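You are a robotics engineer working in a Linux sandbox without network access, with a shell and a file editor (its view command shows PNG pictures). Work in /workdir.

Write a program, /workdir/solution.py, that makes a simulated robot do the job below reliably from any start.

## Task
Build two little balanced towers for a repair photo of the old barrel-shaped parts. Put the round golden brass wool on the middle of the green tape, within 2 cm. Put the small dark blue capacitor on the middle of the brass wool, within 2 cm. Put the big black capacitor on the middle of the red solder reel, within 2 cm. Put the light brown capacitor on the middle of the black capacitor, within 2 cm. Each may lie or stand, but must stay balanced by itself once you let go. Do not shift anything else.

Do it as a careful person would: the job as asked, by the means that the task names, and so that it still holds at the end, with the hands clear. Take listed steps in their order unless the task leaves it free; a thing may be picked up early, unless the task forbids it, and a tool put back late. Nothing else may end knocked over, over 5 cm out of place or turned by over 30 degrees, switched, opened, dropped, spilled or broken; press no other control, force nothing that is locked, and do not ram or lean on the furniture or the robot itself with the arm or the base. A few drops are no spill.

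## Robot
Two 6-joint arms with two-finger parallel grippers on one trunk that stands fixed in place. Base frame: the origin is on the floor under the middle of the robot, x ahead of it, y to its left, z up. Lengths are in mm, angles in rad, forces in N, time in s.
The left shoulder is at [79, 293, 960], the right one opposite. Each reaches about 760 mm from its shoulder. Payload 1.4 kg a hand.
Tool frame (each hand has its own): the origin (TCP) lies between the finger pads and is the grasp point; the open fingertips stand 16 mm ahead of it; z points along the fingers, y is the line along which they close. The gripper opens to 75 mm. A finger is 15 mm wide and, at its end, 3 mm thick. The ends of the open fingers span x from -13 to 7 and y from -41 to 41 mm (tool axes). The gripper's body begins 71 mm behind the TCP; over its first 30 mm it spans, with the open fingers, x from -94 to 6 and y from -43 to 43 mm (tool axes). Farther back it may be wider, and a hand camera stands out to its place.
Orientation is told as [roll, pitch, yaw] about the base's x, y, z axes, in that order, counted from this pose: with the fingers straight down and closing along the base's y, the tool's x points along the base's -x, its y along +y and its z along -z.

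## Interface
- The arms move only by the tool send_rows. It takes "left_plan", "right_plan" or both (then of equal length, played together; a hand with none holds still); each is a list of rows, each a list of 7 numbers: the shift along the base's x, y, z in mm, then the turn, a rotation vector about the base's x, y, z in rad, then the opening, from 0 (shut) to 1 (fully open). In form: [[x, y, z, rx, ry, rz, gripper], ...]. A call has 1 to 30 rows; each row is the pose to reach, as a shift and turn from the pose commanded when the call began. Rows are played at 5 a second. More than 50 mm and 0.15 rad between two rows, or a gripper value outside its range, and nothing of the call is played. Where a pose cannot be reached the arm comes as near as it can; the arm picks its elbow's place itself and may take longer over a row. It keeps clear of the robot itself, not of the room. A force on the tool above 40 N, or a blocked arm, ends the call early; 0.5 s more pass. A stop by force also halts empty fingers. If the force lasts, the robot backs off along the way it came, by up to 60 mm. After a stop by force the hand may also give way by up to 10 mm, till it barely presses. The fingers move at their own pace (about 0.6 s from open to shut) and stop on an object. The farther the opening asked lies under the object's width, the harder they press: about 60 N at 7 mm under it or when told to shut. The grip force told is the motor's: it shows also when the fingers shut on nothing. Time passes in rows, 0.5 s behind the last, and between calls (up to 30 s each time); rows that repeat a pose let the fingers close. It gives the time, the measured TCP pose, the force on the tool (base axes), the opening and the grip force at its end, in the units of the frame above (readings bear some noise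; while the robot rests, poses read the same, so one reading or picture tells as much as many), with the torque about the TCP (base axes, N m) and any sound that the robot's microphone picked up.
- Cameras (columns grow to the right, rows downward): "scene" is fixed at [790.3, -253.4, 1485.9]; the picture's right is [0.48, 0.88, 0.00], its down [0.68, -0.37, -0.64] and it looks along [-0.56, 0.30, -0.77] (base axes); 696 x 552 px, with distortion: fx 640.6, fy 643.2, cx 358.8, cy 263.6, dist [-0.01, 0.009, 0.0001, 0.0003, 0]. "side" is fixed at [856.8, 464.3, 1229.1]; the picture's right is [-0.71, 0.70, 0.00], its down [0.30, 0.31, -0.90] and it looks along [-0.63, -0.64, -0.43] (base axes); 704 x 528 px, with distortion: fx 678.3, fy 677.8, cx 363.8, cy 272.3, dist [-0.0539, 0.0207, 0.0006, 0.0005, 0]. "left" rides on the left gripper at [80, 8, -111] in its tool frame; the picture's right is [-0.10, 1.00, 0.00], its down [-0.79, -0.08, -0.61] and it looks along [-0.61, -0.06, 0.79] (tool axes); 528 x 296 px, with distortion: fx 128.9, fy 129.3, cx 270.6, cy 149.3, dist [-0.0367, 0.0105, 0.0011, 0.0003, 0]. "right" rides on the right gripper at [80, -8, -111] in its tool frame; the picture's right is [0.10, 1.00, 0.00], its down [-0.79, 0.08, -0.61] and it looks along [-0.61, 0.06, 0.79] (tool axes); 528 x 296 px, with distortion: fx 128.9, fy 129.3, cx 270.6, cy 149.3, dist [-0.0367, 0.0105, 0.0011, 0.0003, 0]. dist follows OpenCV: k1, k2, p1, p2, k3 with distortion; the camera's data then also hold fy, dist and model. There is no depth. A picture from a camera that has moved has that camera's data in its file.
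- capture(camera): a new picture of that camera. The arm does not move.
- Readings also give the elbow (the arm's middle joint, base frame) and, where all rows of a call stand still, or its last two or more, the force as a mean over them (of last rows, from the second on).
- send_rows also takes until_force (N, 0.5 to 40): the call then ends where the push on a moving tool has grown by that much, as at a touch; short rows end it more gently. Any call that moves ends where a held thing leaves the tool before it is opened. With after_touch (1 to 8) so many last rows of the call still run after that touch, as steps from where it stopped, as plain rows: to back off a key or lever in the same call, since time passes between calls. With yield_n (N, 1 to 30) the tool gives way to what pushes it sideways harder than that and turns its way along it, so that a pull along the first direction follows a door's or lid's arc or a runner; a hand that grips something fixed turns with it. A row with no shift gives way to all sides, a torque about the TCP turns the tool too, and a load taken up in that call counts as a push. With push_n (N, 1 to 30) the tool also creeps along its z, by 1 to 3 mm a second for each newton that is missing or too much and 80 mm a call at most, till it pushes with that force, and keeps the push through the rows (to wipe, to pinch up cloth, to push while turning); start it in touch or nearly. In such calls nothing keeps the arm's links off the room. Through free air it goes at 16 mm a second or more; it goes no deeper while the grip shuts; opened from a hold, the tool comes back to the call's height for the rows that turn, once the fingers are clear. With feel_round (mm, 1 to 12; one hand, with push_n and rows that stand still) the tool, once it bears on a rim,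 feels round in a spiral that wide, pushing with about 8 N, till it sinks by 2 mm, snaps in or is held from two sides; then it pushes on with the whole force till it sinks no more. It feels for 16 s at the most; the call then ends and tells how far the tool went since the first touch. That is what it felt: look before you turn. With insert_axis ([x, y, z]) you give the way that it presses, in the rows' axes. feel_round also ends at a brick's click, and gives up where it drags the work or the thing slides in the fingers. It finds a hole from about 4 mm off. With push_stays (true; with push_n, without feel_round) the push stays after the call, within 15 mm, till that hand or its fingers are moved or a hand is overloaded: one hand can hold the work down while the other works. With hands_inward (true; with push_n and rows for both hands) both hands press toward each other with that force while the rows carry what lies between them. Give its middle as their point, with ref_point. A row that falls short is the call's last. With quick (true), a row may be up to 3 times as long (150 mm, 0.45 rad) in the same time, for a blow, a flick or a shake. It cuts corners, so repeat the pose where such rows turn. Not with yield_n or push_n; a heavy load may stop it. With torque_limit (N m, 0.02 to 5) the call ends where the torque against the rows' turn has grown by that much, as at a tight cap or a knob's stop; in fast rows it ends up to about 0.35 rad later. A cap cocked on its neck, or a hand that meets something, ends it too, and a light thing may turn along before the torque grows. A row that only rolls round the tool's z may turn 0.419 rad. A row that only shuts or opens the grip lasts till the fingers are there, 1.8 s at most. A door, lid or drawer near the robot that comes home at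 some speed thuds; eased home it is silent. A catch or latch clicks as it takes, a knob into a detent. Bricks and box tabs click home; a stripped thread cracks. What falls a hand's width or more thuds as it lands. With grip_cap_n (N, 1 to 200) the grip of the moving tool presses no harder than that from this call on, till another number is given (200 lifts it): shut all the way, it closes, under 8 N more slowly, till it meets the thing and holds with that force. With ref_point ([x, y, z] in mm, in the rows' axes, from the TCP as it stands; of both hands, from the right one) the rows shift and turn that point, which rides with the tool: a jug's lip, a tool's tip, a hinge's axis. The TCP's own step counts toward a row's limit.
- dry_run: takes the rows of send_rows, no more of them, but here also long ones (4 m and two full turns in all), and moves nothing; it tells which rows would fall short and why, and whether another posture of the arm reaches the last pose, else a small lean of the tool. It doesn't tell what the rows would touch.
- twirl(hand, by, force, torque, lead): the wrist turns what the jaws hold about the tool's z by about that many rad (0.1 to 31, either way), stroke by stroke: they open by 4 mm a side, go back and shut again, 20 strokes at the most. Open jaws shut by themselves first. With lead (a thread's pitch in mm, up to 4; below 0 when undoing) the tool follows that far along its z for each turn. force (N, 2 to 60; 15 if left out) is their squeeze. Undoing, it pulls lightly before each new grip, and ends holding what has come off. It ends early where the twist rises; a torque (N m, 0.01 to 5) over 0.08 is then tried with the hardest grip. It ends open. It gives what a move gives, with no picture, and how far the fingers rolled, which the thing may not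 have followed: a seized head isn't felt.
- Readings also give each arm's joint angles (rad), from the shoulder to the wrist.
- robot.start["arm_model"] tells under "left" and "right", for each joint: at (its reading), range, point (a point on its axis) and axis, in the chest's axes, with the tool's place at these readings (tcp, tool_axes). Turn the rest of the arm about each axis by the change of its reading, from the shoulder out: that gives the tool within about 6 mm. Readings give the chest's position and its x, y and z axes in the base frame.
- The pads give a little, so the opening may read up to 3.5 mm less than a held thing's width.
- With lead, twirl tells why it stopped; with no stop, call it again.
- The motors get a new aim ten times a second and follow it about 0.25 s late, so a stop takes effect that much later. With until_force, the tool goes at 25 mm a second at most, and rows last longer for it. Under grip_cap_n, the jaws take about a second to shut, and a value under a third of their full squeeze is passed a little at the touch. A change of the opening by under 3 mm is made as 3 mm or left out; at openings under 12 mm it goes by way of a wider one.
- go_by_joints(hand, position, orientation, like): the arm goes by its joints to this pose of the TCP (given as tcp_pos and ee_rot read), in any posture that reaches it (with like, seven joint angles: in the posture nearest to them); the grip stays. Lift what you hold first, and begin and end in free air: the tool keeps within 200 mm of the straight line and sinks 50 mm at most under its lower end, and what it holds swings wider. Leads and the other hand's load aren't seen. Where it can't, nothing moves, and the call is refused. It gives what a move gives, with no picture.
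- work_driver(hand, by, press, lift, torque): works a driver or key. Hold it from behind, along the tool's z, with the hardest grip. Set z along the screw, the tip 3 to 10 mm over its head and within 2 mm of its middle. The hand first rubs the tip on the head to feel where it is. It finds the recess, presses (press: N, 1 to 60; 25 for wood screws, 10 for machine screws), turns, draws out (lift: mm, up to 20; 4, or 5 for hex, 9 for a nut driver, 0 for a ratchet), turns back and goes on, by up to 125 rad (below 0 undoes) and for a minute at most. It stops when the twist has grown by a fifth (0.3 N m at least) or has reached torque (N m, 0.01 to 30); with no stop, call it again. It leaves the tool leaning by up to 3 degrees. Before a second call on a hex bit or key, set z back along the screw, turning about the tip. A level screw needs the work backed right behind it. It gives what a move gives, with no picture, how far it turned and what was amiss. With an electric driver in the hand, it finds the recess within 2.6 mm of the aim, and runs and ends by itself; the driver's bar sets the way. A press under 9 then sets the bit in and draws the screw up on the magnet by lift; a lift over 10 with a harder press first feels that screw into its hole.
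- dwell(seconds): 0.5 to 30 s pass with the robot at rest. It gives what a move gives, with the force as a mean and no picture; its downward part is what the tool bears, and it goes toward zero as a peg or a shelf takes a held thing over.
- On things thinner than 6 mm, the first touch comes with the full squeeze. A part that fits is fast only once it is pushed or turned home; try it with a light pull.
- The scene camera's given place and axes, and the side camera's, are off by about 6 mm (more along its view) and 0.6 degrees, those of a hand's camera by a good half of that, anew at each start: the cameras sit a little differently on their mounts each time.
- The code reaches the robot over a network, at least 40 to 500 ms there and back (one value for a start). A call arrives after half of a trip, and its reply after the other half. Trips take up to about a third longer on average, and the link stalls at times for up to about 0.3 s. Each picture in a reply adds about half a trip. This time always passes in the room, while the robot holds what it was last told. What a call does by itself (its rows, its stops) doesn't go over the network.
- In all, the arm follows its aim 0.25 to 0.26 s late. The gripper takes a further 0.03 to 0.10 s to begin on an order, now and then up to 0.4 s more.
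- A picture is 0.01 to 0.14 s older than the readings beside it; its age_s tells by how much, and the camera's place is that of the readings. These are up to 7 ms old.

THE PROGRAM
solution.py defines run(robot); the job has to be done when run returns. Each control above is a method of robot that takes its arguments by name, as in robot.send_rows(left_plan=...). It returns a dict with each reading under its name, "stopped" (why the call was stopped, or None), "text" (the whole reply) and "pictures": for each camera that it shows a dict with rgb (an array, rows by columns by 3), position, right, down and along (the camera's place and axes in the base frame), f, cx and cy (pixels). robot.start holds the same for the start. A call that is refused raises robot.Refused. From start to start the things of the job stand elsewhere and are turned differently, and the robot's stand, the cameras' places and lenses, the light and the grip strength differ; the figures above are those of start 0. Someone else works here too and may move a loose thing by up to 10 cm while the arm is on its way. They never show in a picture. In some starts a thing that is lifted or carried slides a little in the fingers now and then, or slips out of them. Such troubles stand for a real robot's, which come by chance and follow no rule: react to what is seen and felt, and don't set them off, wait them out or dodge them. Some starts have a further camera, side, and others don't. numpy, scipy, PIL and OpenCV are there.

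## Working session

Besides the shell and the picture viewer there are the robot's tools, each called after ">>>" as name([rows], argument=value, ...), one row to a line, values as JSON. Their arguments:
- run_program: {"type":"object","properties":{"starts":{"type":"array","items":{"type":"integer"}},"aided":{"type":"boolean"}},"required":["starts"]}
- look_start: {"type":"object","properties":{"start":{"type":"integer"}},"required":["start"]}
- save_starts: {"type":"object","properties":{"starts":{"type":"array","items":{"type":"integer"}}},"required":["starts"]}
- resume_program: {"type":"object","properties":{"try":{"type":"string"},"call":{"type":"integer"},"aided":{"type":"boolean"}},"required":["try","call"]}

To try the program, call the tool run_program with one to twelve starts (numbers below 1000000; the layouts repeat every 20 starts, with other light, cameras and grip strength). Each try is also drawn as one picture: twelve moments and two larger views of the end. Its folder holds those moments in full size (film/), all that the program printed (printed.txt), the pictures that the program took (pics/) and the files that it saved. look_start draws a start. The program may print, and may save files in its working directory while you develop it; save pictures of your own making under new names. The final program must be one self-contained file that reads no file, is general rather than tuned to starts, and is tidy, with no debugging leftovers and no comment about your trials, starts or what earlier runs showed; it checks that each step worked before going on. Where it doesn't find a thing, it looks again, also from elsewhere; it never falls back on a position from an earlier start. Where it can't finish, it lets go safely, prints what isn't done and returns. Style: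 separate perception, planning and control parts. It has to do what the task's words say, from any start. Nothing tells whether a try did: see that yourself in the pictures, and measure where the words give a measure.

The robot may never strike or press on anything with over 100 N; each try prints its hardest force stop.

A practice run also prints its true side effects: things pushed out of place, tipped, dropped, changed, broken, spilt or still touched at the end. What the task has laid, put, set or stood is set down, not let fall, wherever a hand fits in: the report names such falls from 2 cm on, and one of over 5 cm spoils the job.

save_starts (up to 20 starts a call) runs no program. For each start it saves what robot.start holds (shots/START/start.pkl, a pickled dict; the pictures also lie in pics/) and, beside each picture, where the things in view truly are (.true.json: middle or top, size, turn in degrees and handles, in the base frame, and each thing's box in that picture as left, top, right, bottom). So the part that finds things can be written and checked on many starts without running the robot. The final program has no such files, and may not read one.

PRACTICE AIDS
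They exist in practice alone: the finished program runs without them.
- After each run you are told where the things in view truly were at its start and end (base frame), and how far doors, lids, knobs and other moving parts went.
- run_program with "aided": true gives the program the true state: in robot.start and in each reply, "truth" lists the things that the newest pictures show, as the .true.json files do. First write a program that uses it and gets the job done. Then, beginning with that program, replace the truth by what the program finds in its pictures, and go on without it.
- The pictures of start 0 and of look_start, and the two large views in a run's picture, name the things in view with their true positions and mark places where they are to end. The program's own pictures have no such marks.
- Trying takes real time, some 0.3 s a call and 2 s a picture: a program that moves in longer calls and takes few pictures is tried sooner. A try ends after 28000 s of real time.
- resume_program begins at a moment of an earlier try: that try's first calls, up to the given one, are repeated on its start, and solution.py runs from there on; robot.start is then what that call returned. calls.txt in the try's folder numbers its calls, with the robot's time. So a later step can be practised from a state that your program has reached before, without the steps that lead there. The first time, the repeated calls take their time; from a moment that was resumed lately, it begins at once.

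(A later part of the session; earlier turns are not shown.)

```bash
cd /workdir; cat src/e_plan.py
```

```text
from d_world import *
# ======================================================================================
# Planning: which hand, which grasp, which way
# ======================================================================================

LEANS = np.radians(np.arange(-20, 56, 5))
HEADINGS = np.arange(36) * np.pi / 18
SKEWS = np.radians([0, 180, -25, 25, 155, 205])
HOVER, SAFE_GAP, RELAY_COST = 60.0, 20.0, 3.0
TIP_CORNERS, PAD_MIDDLE = np.array([(6.0, 0.0, 16.0), (-10.0, 0.0, 16.0)]), -1.0
BEAM_FRONT, BEAM_TOP = 175.0, 870.0
# Where a thing is to go: onto a support or a place on the bench, at one of some headings with their costs.
Target = namedtuple("Target", "support place headings costs")
Plan = namedtuple("Plan", "cost hand lean heading target")


def grasp(name, centre, heading, lean):
    """Tool poses that hold a thing at this place, with the fingertips just above its foot."""
    kind, axes = KINDS[name], tool_axes(heading, lean)
    height = (1.5 if kind.length else 6.0) + np.max(-axes[..., 2, :] @ TIP_CORNERS.T, -1) - kind.below
    along = (height + PAD_MIDDLE * axes[..., 2, 0]) / -axes[..., 2, 2]
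    return Pose(centre - PAD_MIDDLE * axes[..., 0] - along[..., None] * axes[..., 2], axes)


def opening_for(name):
    return 2 * KINDS[name].radius + (18 if KINDS[name].length else 25)


def barrier(value, least, ample):
    return np.where(value < least, np.inf, 3 * np.clip((ample - value) / (ample - least), 0, None) ** 2)


def tilt_cost(tilt, laying_over):
    """Cost of setting a thing down at another lean than it was taken at."""
    if laying_over:
        return np.where(np.abs(tilt) > 0.9, 4 * (np.pi / 2 - np.abs(tilt)), np.inf)
    return np.where(np.abs(tilt) < 0.65, (tilt / 0.07) ** 2, np.inf)


class Planner:
    def __init__(self, world):
        self.world = world
        self.footprint = cv2.convexHull(np.float32([body.pose.p[:2] for body in world.bodies()] or [(0, 0)]))

    def clearance(self, centres, radii, left_out):
        """Least gap between some balls (last axis) and the things or the robot's beam."""
        gaps = [np.hypot(np.maximum(centres[..., 0] - BEAM_FRONT, 0), np.maximum(centres[..., 2] - BEAM_TOP, 0))]
        for name, pose in self.world.bodies(*left_out):
            kind, offset = KINDS[name], centres - pose.p
            half = max(kind.length / 2 - 4, 0)
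            offset -= np.clip(offset @ pose.R[:, 2], -half, half)[..., None] * pose.R[:, 2]
            gaps.append(np.hypot(np.maximum(np.linalg.norm(offset[..., :2], axis=-1) - kind.radius, 0),
                                 np.maximum(offset[..., 2] - kind.above, 0)))
        return (np.min(gaps, 0) - radii).min(-1)

    def strain(self, hand, tool, width, left_out):
        """Cost of tool poses and of hovering behind them: reach, joint ranges and room."""
        arm, cost = self.world.kinematics[hand], 0.0
        for pose in (tool, tool.backed(HOVER / 2), tool.backed(HOVER)):
            angles, spare = arm.solve(pose)
            room = np.minimum(angles - arm.limits[:, 0], arm.limits[:, 1] - angles).min(-1)
            balls = hull(pose, width)
            headroom = (balls[..., 2] - HULL[:, 4])[..., HULL[:, 0] == 0].min(-1) - self.world.level(None)
            gap = np.minimum(self.clearance(balls, HULL[:, 4], left_out), headroom)
            cost = np.maximum(cost, barrier(spare, 8, 45) + barrier(room, 0.1, 0.3) + barrier(gap, -1, 15))
        return cost

    def table(self, hand, name, centre, support, headings, leans):
        """Cost of holding a thing at a place, for each lean (rows) and heading."""
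        lean, heading = (grid.ravel() for grid in np.meshgrid(leans, headings, indexing="ij"))
        cost = self.strain(hand, grasp(name, centre, heading, lean), opening_for(name), [name, support])
        # The arm moves finest sideways, and a thing on a barrel has least room sideways.
        askew = np.sin(heading - self.world.kinematics[hand].azimuth(centre)) ** 2
        cost += ((lean - 0.26) / 0.5) ** 2 + askew * (2.0 if support and KINDS[support].length else 0.3)
        return cost.reshape(len(leans), -1)

    def picks(self, hand, name):
        """Headings at which to take a thing, and their costs; a grasp like one that failed there costs more.

        The jaws can square a capacitor that lies askew.
        """
        body, headings, costs = self.world.body(name), HEADINGS, 0.0
        if on_side(body):
            headings, costs = yaw_of(body.pose) + SKEWS, 7 * np.abs(np.sin(SKEWS))
        for earlier, plan in self.world.attempts:
            if plan.hand == hand and coincide(body, earlier):
                apart = np.hypot((LEANS[:, None] - plan.lean) / 0.3, wrap(headings - plan.heading) / 0.7)
                costs = costs + 1.5 * np.exp(-apart ** 2)
        return headings, costs + self.table(hand, name, body.pose.p, self.world.supports[name], headings, LEANS)

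    def destination(self, name, target):
        """Where a thing's centre is to end, and the heading from which the target's headings count."""
        place, heading = target.place, 0.0
        if target.support:
            pose = self.world.poses[target.support]
            place, heading = pose.p[:2], yaw_of(pose) if KINDS[target.support].length else 0.0
        return np.append(place, self.world.level(target.support) + KINDS[name].below), heading

    def places(self, hand, name, target, leans=LEANS):
        centre, heading = self.destination(name, target)
        return self.table(hand, name, centre, target.support, heading + target.headings, leans) + target.costs

    def target_on(self, name, support):
        """A capacitor goes along a capacitor; so one that is to bear another is turned to suit that one."""
        if KINDS[support].length:
            turns = np.radians([0, 180]) + np.radians([[0], [-15], [15], [-35], [35], [90]])
            return Target(support, None, turns.ravel(), 10 * np.abs(np.sin(turns.ravel())))
        target = Target(support, None, HEADINGS, np.zeros(len(HEADINGS)))
        rider = next((upper for upper, lower in STEPS if lower == name), None)
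        if not (KINDS[name].length and self.world.knows(rider)):
            return target
        centre = self.destination(name, target)[0] + (KINDS[name].above + KINDS[rider].below) * UP
        costs = np.min([self.table(hand, rider, centre, name, HEADINGS, LEANS)
                        + np.minimum(self.picks(hand, rider)[1].min(1, keepdims=True), RELAY_COST)
                        for hand in HANDS], (0, 1))
        return target._replace(costs=np.minimum(np.minimum(costs, np.roll(costs, len(HEADINGS) // 2)), 12))

    def free_places(self, name):
        """Bare places between where the things first lay, so surely on the bench; the roomiest first."""
        scored, backdrop = [], self.world.backdrop
        for spot in tiles(WORK_AREA, 25, self.world.level(None)):
            body = resting(name, *spot[:3], postures(name)[0])
            inside = cv2.pointPolygonTest(self.footprint, spot[:2], True)
            room = float(self.clearance(body.pose.p[None], KINDS[name].radius, [name]))
            if inside > 5 and room > 25 and not (backdrop and backdrop.cluttered(body, 30)):
                scored.append((min(room, 70) + min(inside, 40), body.pose.p[:2]))
        places = []
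        for _, place in sorted(scored, key=lambda item: -item[0]):
            if all(np.linalg.norm(place - other) > 45 for other in places):
                places.append(place)
        return places[:6]

    def direct(self, name, target):
        """The cheapest way to bring a thing to a target in one grasp."""
        plans, tilts = [], tilt_cost(LEANS[:, None] - LEANS, must_be_laid_over(self.world.body(name)))
        for hand in HANDS:
            headings, picks = self.picks(hand, name)
            costs = picks.min(1) + (self.places(hand, name, target).min(1) + tilts).min(1)
            row = costs.argmin()
            plans.append(Plan(costs[row], hand, LEANS[row], headings[picks[row].argmin()], target))
        return min(plans, key=lambda plan: plan.cost)

    def plan(self, name, support):
        """The next grasp toward laying a thing on a support (None: aside), perhaps by way of the bench."""
        plans, target = [], self.target_on(name, support) if support else None
        if target:
            plans.append(self.direct(name, target))
            if plans[0].cost < RELAY_COST + target.costs.min():
                return plans[0]
            finals = [self.places(hand, name, target).min(1, keepdims=True) for hand in HANDS]
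        for place in self.free_places(name):
            stop = Target(None, place, HEADINGS, np.zeros(len(HEADINGS)))
            if target:
                costs = np.min([self.places(hand, name, stop) + final for hand, final in zip(HANDS, finals)], (0, 1))
                costs = np.minimum(costs, np.roll(costs, len(HEADINGS) // 2) if KINDS[name].length else costs.min())
                stop = stop._replace(costs=costs + RELAY_COST)
            plans.append(self.direct(name, stop))
        return min((plan for plan in plans if np.isfinite(plan.cost)), key=lambda plan: plan.cost, default=None)

    def release(self, target, heading, lean):
        """The tool pose at which the held thing rests on a target."""
        name = self.world.held
        centre, zero = self.destination(name, target)
        axes, held = tool_axes(zero + heading, lean), self.world.poses[name]
        return Pose(centre + (foot(name, axes @ held.R) - KINDS[name].below) * UP - axes @ held.p, axes)

    def landing(self, target):
        """Cost, heading and lean for setting the held thing down: as level as can be."""
        world = self.world
        leans = np.append(LEANS, world.held_lean)
        tilts = tilt_cost(leans - world.held_lean, world.laying_over)
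        costs = self.places(world.holder, world.held, target, leans) + tilts[:, None]
        row, column = np.unravel_index(costs.argmin(), costs.shape)
        return costs[row, column], target.headings[column], leans[row]

    def refuge(self):
        """The handiest place on the bench for the held thing."""
        here = self.world.body(self.world.held).pose.p[:2]
        targets = [Target(None, place, HEADINGS, np.linalg.norm(place - here) / 60)
                   for place in self.free_places(self.world.held)]
        return min(targets, key=lambda target: self.landing(target)[0], default=None)

    def route(self, hand, goal, width):
        """Legs of poses that swing round the arm's base to a goal, no higher than is needed to pass clear."""
        world, arm = self.world, self.world.kinematics[hand]

        def coordinates(pose):
            azimuth, (heading, lean, bank) = arm.azimuth(pose.p), tool_angles(pose.R)
            return [azimuth, np.linalg.norm((pose.p - arm.base)[:2]), pose.p[2], wrap(heading - azimuth), lean, bank]

        def between(first, last):
            azimuth, radius, z, heading, lean, bank = np.linspace(first, last, 120).T
            places = np.column_stack([radius * np.cos(azimuth), radius * np.sin(azimuth), z - arm.base[2]])
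            return Pose(arm.base + places, tool_axes(azimuth + heading, lean, bank))

        ends = np.array([coordinates(world.poses[hand]), coordinates(goal)])
        for floor in ends[:, 2].min() + np.arange(0, 150, 12):
            raised = ends.copy()
            raised[:, 2] = np.maximum(raised[:, 2], floor)
            path = between(*raised)
            gaps = self.clearance(hull(path, width), HULL[:, 4], [world.held])
            if world.held and world.holder == hand:
                load = path.p + path.R @ world.poses[world.held].p
                gaps = np.minimum(gaps, self.clearance(load[:, None], KINDS[world.held].radius + 3, [world.held]))
            needed = [gaps[end] - 1 + 0.3 * np.linalg.norm(path.p - path.p[end], axis=1) for end in (0, -1)]
            if np.all(gaps >= np.minimum(np.minimum(*needed), SAFE_GAP)):
                break
        stops = [ends[0], *raised, ends[1]]
        return [between(first, last) for first, last in zip(stops, stops[1:]) if np.any(first != last)]

    def parks(self, hand, view):
        """Poses beside the bench for an arm, those first that hide least from a fixed camera."""
        arm, outward = self.world.kinematics[hand], 1 if hand == "left" else -1
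        points = [spot[:3] for spot in tiles(WORK_AREA, 40, self.world.level(None))]
        pixels = np.clip(view.project(points), 0, view.size - 1).astype(int)
        weights = np.array([1.0 if cv2.pointPolygonTest(self.footprint, point[:2], True) > -40 else 0.1
                            for point in points])
        scored = []
        for azimuth, cost in ((0.6, 0.0), (0.3, 0.1), (0.0, 0.2), (0.95, 0.3)):
            place = arm.base + turn(UP, outward * azimuth) @ [255, 0, self.world.level(None) + 220 - arm.base[2]]
            pose = Pose(place, tool_axes(outward * azimuth, 0.0))
            hidden = view.arm_mask(arm, pose, OPEN_WIDTH)[pixels[:, 1], pixels[:, 0]] > 0
            scored.append((cost + weights @ hidden, pose))
        return [pose for _, pose in sorted(scored, key=lambda item: item[0])]

    def lookouts(self, names):
        """Hands and poses from which to look over the bench, those near the things' last places first."""
        last = [self.world.poses[name].p for name in names if name in self.world.poses] or [np.zeros(3)]
        found = []
        for (hand, side), x, y in product((("left", 1), ("right", -1)), (400, 530), (70, 240)):
            place = np.array([x, side * y, self.world.level(None) + 115])
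            pose = Pose(place, tool_axes(self.world.kinematics[hand].azimuth(place), 0.15 if x < 500 else 0.45))
            found.append((np.linalg.norm(last - place, axis=1).min(), hand, pose))
        return [item[1:] for item in sorted(found, key=lambda item: item[0])]
```

```bash
cd /workdir; cat src/f_act.py
```

```text
from e_plan import *
# ======================================================================================
# Control: moving one arm
# ======================================================================================

GRIP_FORCE = 20.0
ROW_TURN, ROWS_A_CALL = 0.1, 20
# How far friction lets each joint trail its command.
SLACK = np.array([0.0035, 0.012, 0.0085, 0.006, 0.006, 0.005])


class Setback(Exception):
    """Something did not go as planned; the job is to look again and plan anew."""


class Arm:
    """Moves a hand by shifts from where it is estimated to be."""

    def __init__(self, robot, world, hand):
        self.robot, self.world, self.hand = robot, world, hand
        self.opening, self.commanded, self.adrift = OPEN_WIDTH, world.readings[hand], False

    @property
    def pose(self):
        return self.world.poses[self.hand]

    @property
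    def reading(self):
        return self.world.readings[self.hand]

    @property
    def slopes(self):
        return self.world.kinematics[self.hand].slopes(self.reading)

    @property
    def load(self):
        return self.world.held if self.world.holder == self.hand else None

    def grips(self, name):
        return abs(self.world.widths[self.hand] + 0.5 - 2 * KINDS[name].radius) < 1.5 + 0.2 * KINDS[name].radius

    def send(self, changes, **options):
        """Play rows, and check that they ran through and that the load is still there."""
        rows = [[*map(float, change), self.opening / OPEN_WIDTH] for change in changes]
        try:
            reply = self.robot.send_rows(**{f"{self.hand}_plan": rows}, **options)
        except self.robot.Refused as refusal:
            raise Setback(f"a move was refused ({refusal})") from None
        self.world.follow(self.hand, reply)
        self.commanded = self.commanded.nudged(changes[-1])
        if reply["stopped"]:
            self.commanded, self.adrift = self.reading, True
        if self.load and self.opening == 0 and self.world.widths[self.hand] < 1.4 * KINDS[self.load].radius:
            title, self.opening = KINDS[self.load].title, opening_for(self.load)
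            self.world.let_go(None)
            raise Setback(f"the {title} slipped out of the fingers")
        if reply["stopped"]:
            raise Setback(f"the {self.hand} arm was stopped ({reply['stopped']})")

    def take_up(self, change):
        """What to add to a change of pose so that each joint's slack is taken up the way it is to turn."""
        slopes = self.slopes
        way, lag = np.clip(slopes @ change / 0.003, -1, 1), slopes @ self.commanded.minus(self.reading)
        extra = np.linalg.lstsq(slopes, way * np.clip(SLACK - np.sign(way) * lag, 0, 3 * SLACK), rcond=1e-6)[0]
        return extra / max(1.0, np.linalg.norm(extra[:3]) / 25, np.linalg.norm(extra[3:]) / ROW_TURN)

    def anchor(self):
        """Find the command, which a stop leaves unknown: going up and down again, the tool trails it equally."""
        upward = np.append(50 * UP, np.zeros(3)) + np.linalg.solve(self.slopes, SLACK * [6, 0, 0, 0, 6, 6])
        lags = []
        for change in (upward, -upward):
            self.send(np.outer(np.arange(1, 9) / 8, change))
            lags.append(self.commanded.minus(self.reading))
        self.commanded, self.adrift = self.commanded.nudged(-np.mean(lags, 0)), False

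    def borne(self):
        """How much higher the tool stands than friction explains after sinking: something bears it."""
        slopes = self.slopes
        sag = np.linalg.solve(slopes, SLACK * np.clip(slopes[:, 2] * 1000, -1, 1))[2]
        return (self.reading.p - self.commanded.p)[2] - sag

    def shift(self, change, rest=0):
        """A short straight move, with some rows of rest after it."""
        count = min(int(max(np.linalg.norm(change[:3]) / 10, np.linalg.norm(change[3:]) / ROW_TURN)) + 1, ROWS_A_CALL)
        self.send(self.take_up(change) + np.outer(np.minimum(np.arange(count + rest + 1) / count, 1), change))

    def rise(self, height):
        self.shift(np.append(height * UP, np.zeros(3)))

    def follow(self, path):
        """Go along a dense path of poses."""
        pace, poses = 20.0 if self.load else 35.0, [Pose(*pose) for pose in zip(*path)]
        steps = [np.linalg.norm(b.minus(a).reshape(2, 3), axis=1) / (pace, ROW_TURN) for a, b in zip(poses, poses[1:])]
        progress = np.append(0, np.cumsum(np.max(steps, 1)))
        marks = np.linspace(0, progress[-1], int(np.ceil(progress[-1] + 1e-6)) + 1)
        poses = [poses[index] for index in np.searchsorted(progress, marks)]
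        for first in range(0, len(poses) - 1, ROWS_A_CALL):
            self.send([pose.minus(poses[first]) for pose in poses[first + 1:first + ROWS_A_CALL + 1]])

    def off(self, goal):
        """How far a goal is: ahead, sideways and up, and by how much it is turned."""
        error = goal.minus(self.pose)
        return np.append(error[:3] @ turn(UP, tool_angles(goal.R)[0]), np.linalg.norm(error[3:]))

    def settle(self, goal, tolerance, tries=6):
        """Close in on a goal from above; the joints stick, so it may take several steps."""
        for _ in range(tries):
            error, off = goal.minus(self.pose), self.off(goal)
            if 0 < off[2] < 4 or (off[2] < 0 and self.borne() > 3):
                off[2] = 0
            if np.all(np.abs(off) <= tolerance):
                break
            error[:3] = turn(UP, tool_angles(goal.R)[0]) @ (off * (np.abs(off) > 0.5 * np.array(tolerance)))[:3]
            error[3:] *= off[3] > 0.7 * tolerance[3]
            self.shift(error)

    def lower(self, goal, beyond, firmness=2.0):
        """Come down in small steps till something bears the tool (true) or it is that far beyond a goal.

        The farther above the goal, the clearer the touch has to be. The pressure is then taken off.
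        """
        for _ in range(25):
            _, sideways, up, _ = self.off(goal)
            if self.borne() > firmness + 0.6 * max(-up - 1, 0):
                self.send([np.append(self.borne() * UP, np.zeros(3))])
                return True
            if up > beyond:
                break
            across = goal.R[:, 1] * sideways * (abs(sideways) > 0.6 and up < -2.5)
            self.shift(np.append(across + min(-2.0, 0.35 * up) * UP, np.zeros(3)), rest=2)
        return False

    def set_fingers(self, opening):
        self.opening = float(min(opening, OPEN_WIDTH))
        self.send(np.zeros((3, 6)), grip_cap_n=GRIP_FORCE)


# ======================================================================================
# Control: the job
# ======================================================================================

TRIES_A_STEP, NEAR_MIDDLE = 7, 14.0
ROUGH, CLOSE, FINE = (4.0, 3.0, 4.0, 0.05), (2.5, 1.5, 2.0, 0.035), (2.5, 0.8, 2.0, 0.035)


class Job:
    def __init__(self, robot):
        self.robot, self.world = robot, World(robot.start)
        self.arms = {hand: Arm(robot, self.world, hand) for hand in HANDS}
        self.fixed_cameras = [camera for camera in ("scene", "side") if camera in robot.start["pictures"]]
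        self.planner = self.parks = None
        self.unsettled, self.uncalibrated = set(), list(HANDS)

    def begin(self):
        """Find the things in the first picture and choose where the arms are to wait."""
        scene = self.world.view("scene", self.robot.start["pictures"]["scene"])
        for name in KINDS:
            self.world.recover(scene, name)
        self.planner = Planner(self.world)
        self.parks = {hand: self.planner.parks(hand, scene) for hand in HANDS}

    def calibrate(self):
        """Put the arms aside and measure how the hand cameras sit."""
        start = self.robot.start
        for hand in list(self.uncalibrated):
            self.travel(hand, self.parks[hand][0])
            shots = [(View(hand, start["pictures"][hand]), start[f"{hand}_gripper_width"]),
                     (self.capture(hand), self.world.widths[hand])]
            self.world.mounts[hand] = fit_mount(hand, shots)
            self.uncalibrated.remove(hand)

    def capture(self, camera):
        return self.world.view(camera, self.robot.capture(camera=camera)["pictures"][camera])

    def travel(self, hand, goal):
        arm = self.arms[hand]
        if np.any(np.abs(arm.off(goal)) > (15, 15, 15, 0.15)):
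            for leg in self.planner.route(hand, goal, max(arm.opening, self.world.widths[hand])):
                arm.follow(leg)

    # ---- looking

    def look(self, camera, wanted=(), thorough=()):
        """Take a picture in, and search it for wanted things that are not where they were."""
        world, view = self.world, self.capture(camera)
        seen = world.observe(view, wanted, thorough)
        if camera == "scene" and world.backdrop:
            world.backdrop.compare(view)
        seen |= {name for name in KINDS if name in wanted and not world.knows(name) and world.recover(view, name)}
        if camera == "scene" and not world.backdrop and all(map(world.knows, KINDS)):
            world.backdrop = Backdrop(view, world.bodies())
            self.planner = Planner(world)
        return seen

    def outlooks(self, missing):
        """Cameras to look with, the arms having been put in place for each."""
        for choice in range(2):
            for hand in HANDS:
                self.travel(hand, self.parks[hand][choice])
            yield from self.fixed_cameras
        for hand, pose in self.planner.lookouts(missing):
            other = HANDS[1 - HANDS.index(hand)]
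            self.travel(other, self.parks[other][0])
            self.arms[hand].opening = OPEN_WIDTH
            self.travel(hand, pose)
            yield hand

    def survey(self):
        """Check where each thing is; look from elsewhere for those that do not show."""
        missing = set(KINDS)
        for camera in self.outlooks(missing):
            missing -= self.look(camera, missing, self.unsettled & missing)
            missing |= {name for name in KINDS if not self.world.knows(name)}
            if not missing:
                break
        self.unsettled.clear()
        if self.world.backdrop:
            self.world.backdrop.expire()
        for hand in HANDS:
            self.travel(hand, self.parks[hand][0])

    def stays(self, name, cameras):
        """Look for a thing till a camera has it; false if it has left its place."""
        earlier = self.world.body(name)
        for camera in cameras:
            self.look(camera, [name])
            if self.world.knows(name):
                return coincide(self.world.body(name), earlier)
        raise Setback(f"the {KINDS[name].title} does not show where it was")

    def awaits(self, target):
        """Look at the target of the held thing; false if it has been moved."""
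        hand = self.world.holder
        if target.support:
            return self.stays(self.world.tower(target.support)[-1], [hand, *self.fixed_cameras])
        self.look(hand)
        return True

    # ---- handling

    def pick(self, name, plan):
        world, arm, title = self.world, self.arms[plan.hand], KINDS[name].title
        first_yaw, lies = yaw_of(world.poses[name]), on_side(world.body(name))

        def goal():
            pose = world.poses[name]
            turned = wrap(yaw_of(pose) - first_yaw, np.pi) if lies else 0.0
            return grasp(name, pose.p, plan.heading + turned, plan.lean)

        arm.opening = opening_for(name)
        self.travel(plan.hand, goal().backed(HOVER))
        if not world.recognises(self.capture(plan.hand), name) or arm.off(goal())[3] > 0.45:
            raise Setback(f"the {title} does not lie as it did")
        for distance, tolerance in ((38, ROUGH), (20, CLOSE)):
            arm.settle(goal().backed(distance), tolerance)
            if not self.stays(name, [plan.hand]):
                raise Setback(f"the {title} has been moved")
        arm.settle(goal().shifted(9 * UP), CLOSE)
        arm.lower(goal(), 6 if lies else -1.5)
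        TRACE2(self, arm, goal)
        if np.any(np.abs(arm.off(goal())) > (8, 5, 8, 0.1)):
            raise Setback(f"the fingers do not get round the {title}")
        arm.set_fingers(0)
        self.unsettled.add(name)
        if not arm.grips(name):
            arm.set_fingers(opening_for(name))
            world.refute(name)
            raise Setback(f"the fingers missed the {title}")
        world.take(plan.hand, name)
        TRACE3(self, arm)
        arm.rise(30)

    def bring(self, target):
        """Carry the held thing to just above a target; gives the heading and lean, or None if the target moves."""
        world, arm = self.world, self.arms[self.world.holder]
        cost, heading, lean = self.planner.landing(target)
        if not np.isfinite(cost):
            raise Setback(f"the {KINDS[world.held].title} cannot be brought to its place")
        if target.support:
            world.loosen(target.support, DRIFT)
        self.travel(arm.hand, self.planner.release(target, heading, lean).backed(36))
        if not self.awaits(target):
            return None
        arm.settle(self.planner.release(target, heading, lean).shifted(20 * UP), CLOSE)
        return (heading, lean) if self.awaits(target) else None

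    def put(self, target):
        arm, name = self.arms[self.world.holder], self.world.held
        narrow = bool(target.support and KINDS[target.support].length)

        def goal(gap=0.0):
            return self.planner.release(target, *angles).shifted(gap * UP)

        for attempt in range(5):
            angles = self.bring(target)
            if angles:
                arm.settle(goal(11), CLOSE)
                self.look(arm.hand)
                arm.settle(goal(10), FINE if narrow else CLOSE)
                depth = 6.0 + attempt if target.support else 20.0
                bears = arm.lower(goal(), depth, firmness=3.5 if narrow else 2.0)
                self.look(arm.hand)
                leeway = (8, 2.0 + 0.3 * attempt if narrow else 7, depth + 6)
                if bears and np.all(np.abs(arm.off(goal())[:3]) < leeway):
                    return self.release(arm, target.support)
            arm.rise(25)
        raise Setback(f"the {KINDS[name].title} does not come to rest in its place")

    def release(self, arm, support):
        name = arm.load
        arm.set_fingers(opening_for(name))
        self.world.let_go(support)
        arm.rise(38)
        self.world.observe(self.capture(arm.hand), [name], [name])

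    def set_down(self, arm):
        """Lay the held thing on a bare place or, failing that, on whatever is under it."""
        refuge = self.planner.refuge()
        try:
            if refuge:
                return self.put(refuge)
        except Setback as setback:
            print(f"Setback: {setback}.")
        if arm.load:
            height = self.world.body(arm.load).pose.p[2] - self.world.level(None) - KINDS[arm.load].below
            arm.lower(arm.pose.shifted(-height * UP), 20.0)
            self.release(arm, None)

    def clear_up(self):
        """After a setback: set down what is held, and get the hands up."""
        for arm, _ in product(self.arms.values(), range(2)):
            try:
                if arm.pose.p[2] < self.world.level(None) + 70:
                    arm.rise(30)
                if arm.adrift:
                    arm.anchor()
                if arm.load:
                    self.set_down(arm)
            except Setback as setback:
                print(f"Setback: {setback}.")

    def stands(self, name, support):
        world = self.world
        return (world.knows(name) and world.knows(support) and world.supports[name] == support
                and not must_be_laid_over(world.body(name))
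                and np.linalg.norm((world.poses[name].p - world.poses[support].p)[:2]) < NEAR_MIDDLE)

    def work_on(self, name, support):
        """One grasp toward a step: first of anything that lies in its way, else of the thing itself."""
        world = self.world
        for other in KINDS:
            if other != name and world.knows(other) and world.supports[other] in (name, support):
                name, support = other, None
        plan = self.planner.plan(name, None if must_be_laid_over(world.body(name)) else support)
        if plan is None:
            raise Setback(f"no grasp brings the {KINDS[name].title} to its place")
        world.attempts.append((world.body(name), plan))
        self.pick(name, plan)
        world.attempts.pop()
        self.put(plan.target)

    def next_step(self, tries):
        for name, support in STEPS:
            ready = all(self.stands(*step) for step in STEPS if step[0] == support)
            if (ready and not self.stands(name, support) and tries[name] < TRIES_A_STEP
                    and self.world.knows(name) and self.world.knows(support)):
                return name, support
        return None

    def carry_out(self):
        tries = dict.fromkeys(KINDS, 0)
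        for _ in range(TRIES_A_STEP * len(STEPS)):
            try:
                self.calibrate()
                self.survey()
                step = self.next_step(tries)
                if step is None:
                    return
                tries[step[0]] += 1
                self.work_on(*step)
            except (Setback, np.linalg.LinAlgError, cv2.error) as setback:
                print(f"Setback: {setback}.")
                self.clear_up()

    def report(self):
        for name, support in STEPS:
            state = "Done" if self.stands(name, support) else "NOT DONE"
            print(f"{state}: the {KINDS[name].title} on the middle of the {KINDS[support].title}.")


def run(robot):
    job = Job(robot)
    job.begin()
    job.carry_out()
    job.report()
```

```bash
cd /workdir; cat hooks.py; echo -----; cat rp.py; echo -----; cat t_rel.py; echo ----; cat t_rel2.sh; echo -----; cat t_wtop.py; echo ----; cat build.py; echo ---; cat x_resume.py; ls runs | tr '\n' ' '
```

```text
# ---- development hooks ----
import pickle, time, traceback
np.set_printoptions(precision=1, suppress=True, linewidth=220)
SH={'tape':'insulating tape','reel':'reel of solder wire','wool':'brass wool','black':'big black capacitor','blue':'dark blue capacitor','brown':'bulged brown capacitor'}
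LOG=[]; TRUTH={}; VERB=[]
def V(*a): VERB.append(' '.join(str(x) for x in a))
def P(*a): V(*a); print(*a)
def tc(n):
    t=TRUTH.get(SH[n])
    if not t: return None
    c=np.array(t['centre'],float); y=np.radians(t['yaw']); o={'reel':(-10.5,-7.5),'black':(2,0),'blue':(1.7,0)}.get(n,(0,0))
    return c+turn(UP,y)@[*o,{'tape':.5,'wool':-2.3}.get(n,0)]
class Spy:
    def __init__(s,r):
        s.r=r; s.start=r.start; s.Refused=r.Refused; s.n=0; s.note('start',{},r.start)
    def note(s,k,kw,r):
        for t in r.get('truth') or []: TRUTH[t['name']]=t
        q={a:b for a,b in r.items() if a!='text'}
        if q.get('pictures'): q['pictures']={c:{a:b for a,b in p.items() if a!='rgb'} for c,p in q['pictures'].items()}
        LOG.append((k,kw,q)); return r
    def capture(s,**kw):
        s.n+=1; V('#%d capture'%s.n,kw['camera']); return s.note('capture',kw,s.r.capture(**kw))
    def send_rows(s,**kw):
        s.n+=1; r=s.note('send_rows',kw,s.r.send_rows(**kw)); h='left' if 'left_plan' in kw else 'right'; rows=kw[h+'_plan']
        V('#%d'%s.n,h[0],len(rows),np.array(rows[-1][:3]),np.degrees(rows[-1][3:6]),'->',np.array(r[h+'_tcp_pos']),'F',r[h+'_wrist_force'],'w',r[h+'_gripper_width'],(r['stopped'] or '')[:60]); return r
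def TRACE(w,view,name,res,surprise):
    if __import__('sys')._getframe(2).f_code.co_name=='oddness': return
    V('      %-5s sc %.2f sur %4.1f nz %4.1f'%(name,res.score,surprise,res.noise),res.amounts[:3],np.degrees(res.amounts[3:]),'sd',np.sqrt(np.diag(res.covariance))[:3])
def spy(cls,name,before=None,after=None):
    f=getattr(cls,name)
    def g(s,*a,**k):
        if before: before(s,*a,**k)
        r=f(s,*a,**k)
        if after: after(s,r,*a,**k)
        return r
    setattr(cls,name,g)
def rel(w,n,s):
    if tc(n) is None or not s or tc(s) is None: return ''
    h=tool_angles(w.poses[w.holder].R)[0]; R=turn(UP,h); up=KINDS[n].below+KINDS[s].above
    return 'est %s true %s tilt %s'%((w.body(n).pose.p-w.poses[s].p)@R-up*UP,(tc(n)-tc(s))@R-up*UP,TRUTH[SH[n]]['tilt'])
CUR={}; EV=[]; DEPTH=[0]
def record(name):
    f=getattr(World,name)
    def g(w,*a,**k):
        if not DEPTH[0]:
            b=[(x.camera if isinstance(x,View) else None if isinstance(x,dict) else list(x) if isinstance(x,set) else x) for x in a]
            EV.append((name,b,len(LOG)-1,{h:tuple(m) for h,m in w.mounts.items()} if name=='view' else None))
        DEPTH[0]+=1
        try: return f(w,*a,**k)
        finally: DEPTH[0]-=1
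    setattr(World,name,g)
for _n in 'follow take let_go view observe recognises recover refute loosen'.split(): record(_n)
def TRACE3(job,arm): job.capture(arm.hand)
def TRACE2(job,arm,goal): V('   grasp off',arm.off(goal())[:3],'borne %.1f'%arm.borne())
spy(Planner,'plan',after=lambda s,r,n,sup:V('PLAN',n,sup,r and (r.hand,'cost %.1f lean %.0f head %.0f'%(r.cost,np.degrees(r.lean),np.degrees(wrap(r.heading))),r.target.support or r.target.place),'call',len(LOG)))
spy(Job,'put',before=lambda s,t:CUR.update(n=s.world.held,s=t.support),after=lambda s,r,t:(V('   laid',CUR['n'],rel(s.world,CUR['n'],CUR['s']),'roll %.0f'%np.degrees(roll_of(s.world.poses[CUR['n']])),'known',s.world.knows(CUR['n'])),CUR.clear()))
def looked(s,r,cam,*a):
    w=s.world; V('   seen',sorted(r),*(['err',w.poses[cam].minus(w.readings[cam])*[1,1,1,57,57,57]] if cam in HANDS else []),*(['held',w.poses[w.held].p] if w.held else []),rel(w,CUR['n'],CUR['s']) if CUR and w.held else '')
spy(Job,'look',after=lambda s,r,*a,**k:looked(s,r,*a))
spy(World,'let_go',before=lambda w,sup:(V if sup else P)('   let go',w.held,rel(w,w.held,sup),'held',w.poses[w.held].p,'call',len(LOG)))
spy(World,'recover',after=lambda w,r,v,n:(V if len(LOG)==1 and r else P)('   recover',n,v.camera,r,*([w.poses[n].p,w.supports[n],'roll %.0f'%np.degrees(roll_of(w.poses[n])),'true',tc(n)] if r else [])))
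def _sh(s,r,change,**k):
    d=s.world.readings[s.hand].minus(s._b); V('      asked',change[:3],'miss',(d-change)[:3]@turn(UP,tool_angles(s.pose.R)[0]),'deg',np.degrees(d-change)[3:],'borne %.1f'%s.borne())
spy(Arm,'shift',before=lambda s,*a,**k:setattr(s,'_b',s.world.readings[s.hand]),after=_sh)
spy(Job,'survey',after=lambda s,r:V('SURVEY',{n:(str(s.world.poses[n].p-tc(n)) if tc(n) is not None else '') for n in KINDS if s.world.knows(n)},'bench %.1f'%s.world.level(None)))
_quality=quality
def quality(*a):
    n=len(DEBUG); r=_quality(*a); V('      quality',a[1].name,a[3],'%.2f'%r,np.round(DEBUG[-1],2).tolist() if len(DEBUG)>n else ''); return r
_search=search
def search(*a,**k):
    r=_search(*a,**k); V('   search',a[1],[(round(float(f.quality),2),str(f.body.pose.p),f.support,'END'*int(on_end(f.body))) for f in r[:4]]); return r
_run=run
_print=print
def print(*a,**k):
    if a and str(a[0]).startswith(('Setback','NOT DONE')): V(*a)
    if not (a and str(a[0]).startswith('Done')): _print(*a,**k)
def run(robot):
    t0=time.process_time()
    try: _run(Spy(robot))
    except Exception: traceback.print_exc(file=__import__('sys').stdout)
    V('cpu %.0f'%(time.process_time()-t0))
    if not globals().get('REPLAY'): pickle.dump((LOG,EV),open('log.pkl','wb'))
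    open(globals().get('REPLAY') or 'verb.txt','w').write('\n'.join(VERB))
-----
import sys,glob,pickle,json; sys.path.insert(0,'src')
from dev import SH,picfiles
import d_world
from d_world import *
np.set_printoptions(precision=1,suppress=True,linewidth=200)
def tc(T,n):
    t=T.get(SH[n])
    if not t: return None
    c=np.array(t['centre'],float); y=np.radians(t['yaw']); o={'reel':(-10.5,-7.5),'black':(2,0),'blue':(1.7,0)}.get(n,(0,0))
    return c+turn(UP,y)@[*o,{'tape':.5,'wool':-2.3}.get(n,0)]
class Run:
    def __init__(s,d):
        s.d=d; s.L,s.EV=pickle.load(open(d+'/log.pkl','rb')); s.PF=picfiles(d); s.T=[]; T={}
        for k,kw,r in s.L:
            T=dict(T); T.update({t['name']:t for t in r.get('truth') or []}); s.T.append(T)
    def pic(s,i,cam):
        f=s.PF[i] if i else f'{s.d}/pics/000_{cam}.png'
        return dict(s.L[i][2]['pictures'][cam],rgb=cv2.imread(f)[...,::-1].copy())
    def play(s,before=None,after=None):
        w=None; v=None
        for e in s.EV:
            name,a,i,m=e
            if w is None: w=World(s.L[0][2])
            if before and before(s,w,v,e): continue
            r=None
            if name=='follow':
                if i: w.follow(a[0],s.L[i][2])
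            elif name=='view': w.mounts={h:Pose(*p) for h,p in m.items()}; v=w.view(a[0],s.pic(i,a[0]))
            elif name in('observe','recognises','recover'): r=getattr(w,name)(v,*a[1:])
            elif hasattr(w,name): getattr(w,name)(*a)
            if after: after(s,w,v,e,r)
-----
from rp import *
import os
exec(os.environ.get('PATCH',''))
res={}
def before(s,w,v,e):
    if e[0]=='let_go' and e[1][0] and tc(s.T[e[2]],w.held) is not None:
        n,sup=w.held,e[1][0]; T=s.T[e[2]-1]; R=turn(UP,tool_angles(w.poses[w.holder].R)[0])
        est=(w.body(n).pose.p-w.poses[sup].p)@R; tr=(tc(T,n)-tc(T,sup))@R
        if np.abs(tr[:2]).max()<15: res.setdefault(n,[]).append(est-tr)
    if e[0]=='recover' and e[2]>0 and s.d.endswith('012_start2') and e[2]>150: raise StopIteration
    if e[2]>152 and s.d.endswith('012_start2'): raise StopIteration
for d in sum([sorted(glob.glob(p)) for p in sys.argv[1:]],[]):
    try: Run(d).play(before)
    except StopIteration: pass
for n,a in res.items():
    a=np.array(a); print(n,len(a),'mean',a.mean(0).round(2).tolist(),'sd',a.std(0).round(2).tolist(),'y',a[:,1])
----
#!/bin/bash
for d in runs/$1_*; do echo "== $d"; grep -E "^(Setback|NOT DONE|   let go|   laid|   grasp)" $d/verb.txt | sed -E 's/held.*//; s/ +/ /g' | awk '/grasp/{g=$0;next} /let go/{l=$0;next} /laid/{sub(/.*true/,"->",$0); print l,$0,"|",g; next} {print}' | sed 's/let go //; s/ known True//; s/grasp off//' | cut -c1-170; done
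-----
import glob,pickle,numpy as np
out=[]
for d in sorted(glob.glob('runs/0[0-2]*_*')):
    try: L=pickle.load(open(d+'/log.pkl','rb'))
    except Exception: continue
    if isinstance(L,tuple): L=L[0]
    T={}
    try:
        for e in L:
            for t in e[2].get('truth') or []: T[t['name']]=t
        b,w=T['dark blue capacitor'],T['brass wool']
    except Exception: continue
    if b['centre'][2]<820 or w['centre'][2]<805: continue
    yb,yw=np.radians(b['yaw']),np.radians(w['yaw'])
    c=np.array(b['centre'][:2])+1.7*np.array([np.cos(yb),np.sin(yb)])*(b['tilt']!=90)-w['centre'][:2]
    R=lambda a:np.array([[np.cos(a),-np.sin(a)],[np.sin(a),np.cos(a)]])
    out.append((np.linalg.norm(c),d[5:],(c@R(yw)).round(1).tolist(),'along/side',(c@R(yb)).round(1).tolist(),'z',b['centre'][2],'tilt',b['tilt'],b['foot_top_z']))
for o in sorted(out,reverse=True)[:14]: print('%.1f'%o[0],*o[1:])
print(len(out),np.mean([o[2] for o in out],0),np.std([o[2] for o in out],0),'along/side sd',np.std([o[4] for o in out],0))
print(w)
----
import sys,glob,re
text=''
for f in sorted(glob.glob('src/?_*.py')):
    s=re.sub(r'^from \w_\w+ import \*\n','',open(f).read(),flags=re.M)
    text+=('\n\n' if text else '')+s.rstrip('\n')+'\n'
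if 'final' in sys.argv:
    text='\n'.join(l for l in text.split('\n') if 'TRACE' not in l and 'DEBUG' not in l)
else:
    text+=open('hooks.py').read()
    for extra in sys.argv[1:]: text+=open(extra).read()
open('solution.py','w').write(text); compile(text,'solution.py','exec'); print(len(text.split('\n')),'lines')
---

# resume hook: build a full start from fresh readings; things that are on towers are seeded from the truth
_init=Spy.__init__
def _resume(s,r):
    st=dict(r.start)
    if 'arm_model' not in st: st['arm_model']=pickle.load(open('/workdir/shots/20/start.pkl','rb'))['arm_model']
    st.update(r.dwell(seconds=.5)); st['pictures']={}
    for c in('scene','side','left','right'):
        try: q=r.capture(camera=c); st['pictures'][c]=q['pictures'][c]; s.note('x',{},q)
        except r.Refused: pass
    LOG.clear(); s.r=r; s.start=st; s.Refused=r.Refused; s.n=0; s.note('start',{},st)
Spy.__init__=_resume
_rec=World.recover
def _seed(w,v,n):
    if n in('tape','reel','wool','black') and n not in w.sought:
        w.sought.add(n); w.rest(Body(n,Pose(tc(n),lying(np.radians(TRUTH[SH[n]]['yaw'])) if KINDS[n].length else np.eye(3))),{'wool':'tape','black':'reel'}.get(n),5.); return True
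    return _rec(w,v,n)
World.recover=_seed
spy(Job,'calibrate',after=lambda s,r:[a.anchor() for a in s.arms.values() if a.adrift])
spy(Arm,'__init__',after=lambda s,r,*a:setattr(s,'adrift',True))
spy(Planner,'plan',after=lambda s,r,n,sup:P(VERB[-1]))
spy(Job,'put',after=lambda s,r,t:P(VERB[-1],{n:(tc(n).round().tolist(),TRUTH[SH[n]]['tilt']) for n in('blue','brown')}))
spy(Planner,'__init__',after=lambda s,r,w:setattr(s,'footprint',cv2.convexHull(np.float32([(407,-119),(498,-146),(461,140),(396,77),(510,-25),(514,119)]))))
002_start0 003_start0 004_start13 004_start6 007_start1 008_start1 009_start1 010_start1 011_start1 011_start2 011_start3 012_start0 012_start2 012_start4 012_start5 012_start6 012_start7 012_start8 012_start9 013_start10 013_start11 013_start12 013_start13 014_start14 014_start15 014_start16 014_start17 014_start18 014_start19 014_start2 015_start20 015_start21 015_start23 015_start24 016_start20 016_start22 016_start25 016_start26 017_start27 017_start28 017_start29 018_start30 018_start31 018_start32 019_start20 020_start100 020_start101 020_start102 020_start103 020_start104 020_start105 021_start20 021_start33 021_start34 022_start20 023_start20 024_start20 025_start33 025_start35 025_start36 025_start37 026_start206 026_start207 026_start208 026_start209 026_start210 026_start211 026_start212 026_start213 026_start214 026_start215 026_start216 026_start217 027_start215 028_start215 029_start215 
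```

```bash
cd /workdir; ls runs/026_start215 runs/026_start215/film; cat runs/026_start215/printed.txt; sed -n 45,75p runs/026_start215/calls.txt | cut -c1-220; python3 t_wtop.py
```

```text
runs/026_start215:
calls.txt
film
film.png
pics
printed.txt
solution.py

runs/026_start215/film:
00_0s.png
01_43s.png
02_77s.png
03_112s.png
04_167s.png
05_301s.png
06_490s.png
07_695s.png
08_886s.png
09_983s.png
10_1186s.png
11_1300s.png
Setback: the dark blue capacitor does not lie as it did.
Setback: the dark blue capacitor does not lie as it did.
Setback: the dark blue capacitor does not lie as it did.
Setback: the dark blue capacitor does not lie as it did.
Setback: the dark blue capacitor does not lie as it did.
Setback: the dark blue capacitor does not lie as it did.
Done: the brass wool on the middle of the green tape.
NOT DONE: the dark blue capacitor on the middle of the brass wool.
Done: the big black capacitor on the middle of the red reel.
Done: the light brown capacitor on the middle of the big black capacitor.
45 84.7 s send_rows
46 86.2 s send_rows
47 87.6 s send_rows
48 89.1 s send_rows
49 90.6 s send_rows
50 91.4 s send_rows
51 94.1 s send_rows
52 95.8 s send_rows
53 99.0 s send_rows
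54 99.2 s capture
55 102.0 s send_rows
56 103.0 s send_rows
57 103.2 s capture
58 105.8 s send_rows
59 106.9 s send_rows
60 107.0 s capture
61 110.1 s send_rows
62 111.5 s send_rows
63 113.0 s send_rows
64 114.4 s send_rows
65 115.3 s send_rows
66 115.5 s capture
67 118.8 s send_rows
68 120.5 s send_rows
69 120.6 s capture
70 126.1 s send_rows
71 126.3 s capture
72 157.4 s send_rows
73 160.7 s send_rows
74 160.9 s capture
75 166.7 s send_rows
5.1 023_start20 [1.8, -4.8] along/side [-4.6, 2.1] z 842.0 tilt 90 [828.0, 856.0]
5.1 017_start28 [5.1, -0.1] along/side [-4.8, -1.8] z 836.0 tilt 0 [828.0, 844.0]
4.9 012_start8 [-4.6, 1.5] along/side [4.8, 0.5] z 836.0 tilt 0 [828.0, 844.0]
4.8 011_start1 [4.8, 0.9] along/side [4.8, 0.6] z 836.0 tilt 0 [828.0, 844.0]
4.5 010_start1 [4.5, -0.8] along/side [4.5, -0.2] z 836.0 tilt 0 [828.0, 844.0]
4.5 021_start34 [-4.3, 1.5] along/side [4.5, -0.3] z 836.0 tilt 0 [828.0, 844.0]
4.4 012_start6 [-0.0, -4.4] along/side [-4.3, 1.1] z 836.0 tilt 0 [828.0, 844.0]
4.4 014_start19 [3.8, -2.2] along/side [3.6, 2.5] z 836.0 tilt 0 [828.0, 844.0]
3.9 012_start2 [-3.6, -1.4] along/side [3.8, 0.7] z 836.0 tilt 0 [828.0, 844.0]
3.9 015_start23 [0.9, 3.8] along/side [3.8, -0.8] z 836.0 tilt 0 [828.0, 844.0]
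3.7 014_start2 [-3.2, 1.9] along/side [3.5, -1.3] z 836.0 tilt 0 [828.0, 844.0]
3.7 013_start10 [-3.5, 1.2] along/side [2.3, 2.9] z 836.0 tilt 0 [828.0, 844.0]
3.7 025_start35 [-0.2, 3.7] along/side [-3.6, 0.9] z 836.0 tilt 0 [828.0, 844.0]
3.7 025_start36 [-3.4, -1.5] along/side [3.4, 1.5] z 836.0 tilt 0 [828.0, 844.0]
44 [-0.10681818 -0.06818182] [2.31461736 2.05246777] along/side sd [2.70078042 1.26982421]
{'name': 'brass wool', 'centre': [605.0, -181.0, 813.0], 'size': [48.0, 46.0, 29.0], 'yaw': 131.0, 'tilt': 0, 'foot_top_z': [799.0, 828.0]}
```

```bash
cd /workdir; time python3 t_rel.py 'runs/014_*' 'runs/013_*' 'runs/016_*' 'runs/017_*' 'runs/018_*' 'runs/025_*' 2>&1 | tail -12
```

```text
Still running in the background as job /tmp/bash_jobs.1000/b760cfd08091 (pid 7754).
```

```bash
cat /tmp/bash_jobs.1000/b760cfd08091/stdout; ps aux --sort=-%cpu | head -5
```

```text
USER       PID %CPU %MEM    VSZ   RSS TTY      STAT START   TIME COMMAND
root      1240  0.3  0.0      0     0 ?        I    Dec24   1:41 [kdamond.0]
root         1  0.2  0.3  66632 14268 ?        S<Ll Dec24   1:34 /process_api --firecracker-init --addr 0.0.0.0:2024 --max-ws-buffer-size 32768 --block-local-connections --log-vsock-port 5002 --control-vsock-port 5001 --listen-vsock-port 2024 --tcp-readiness-only --auth-required
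```

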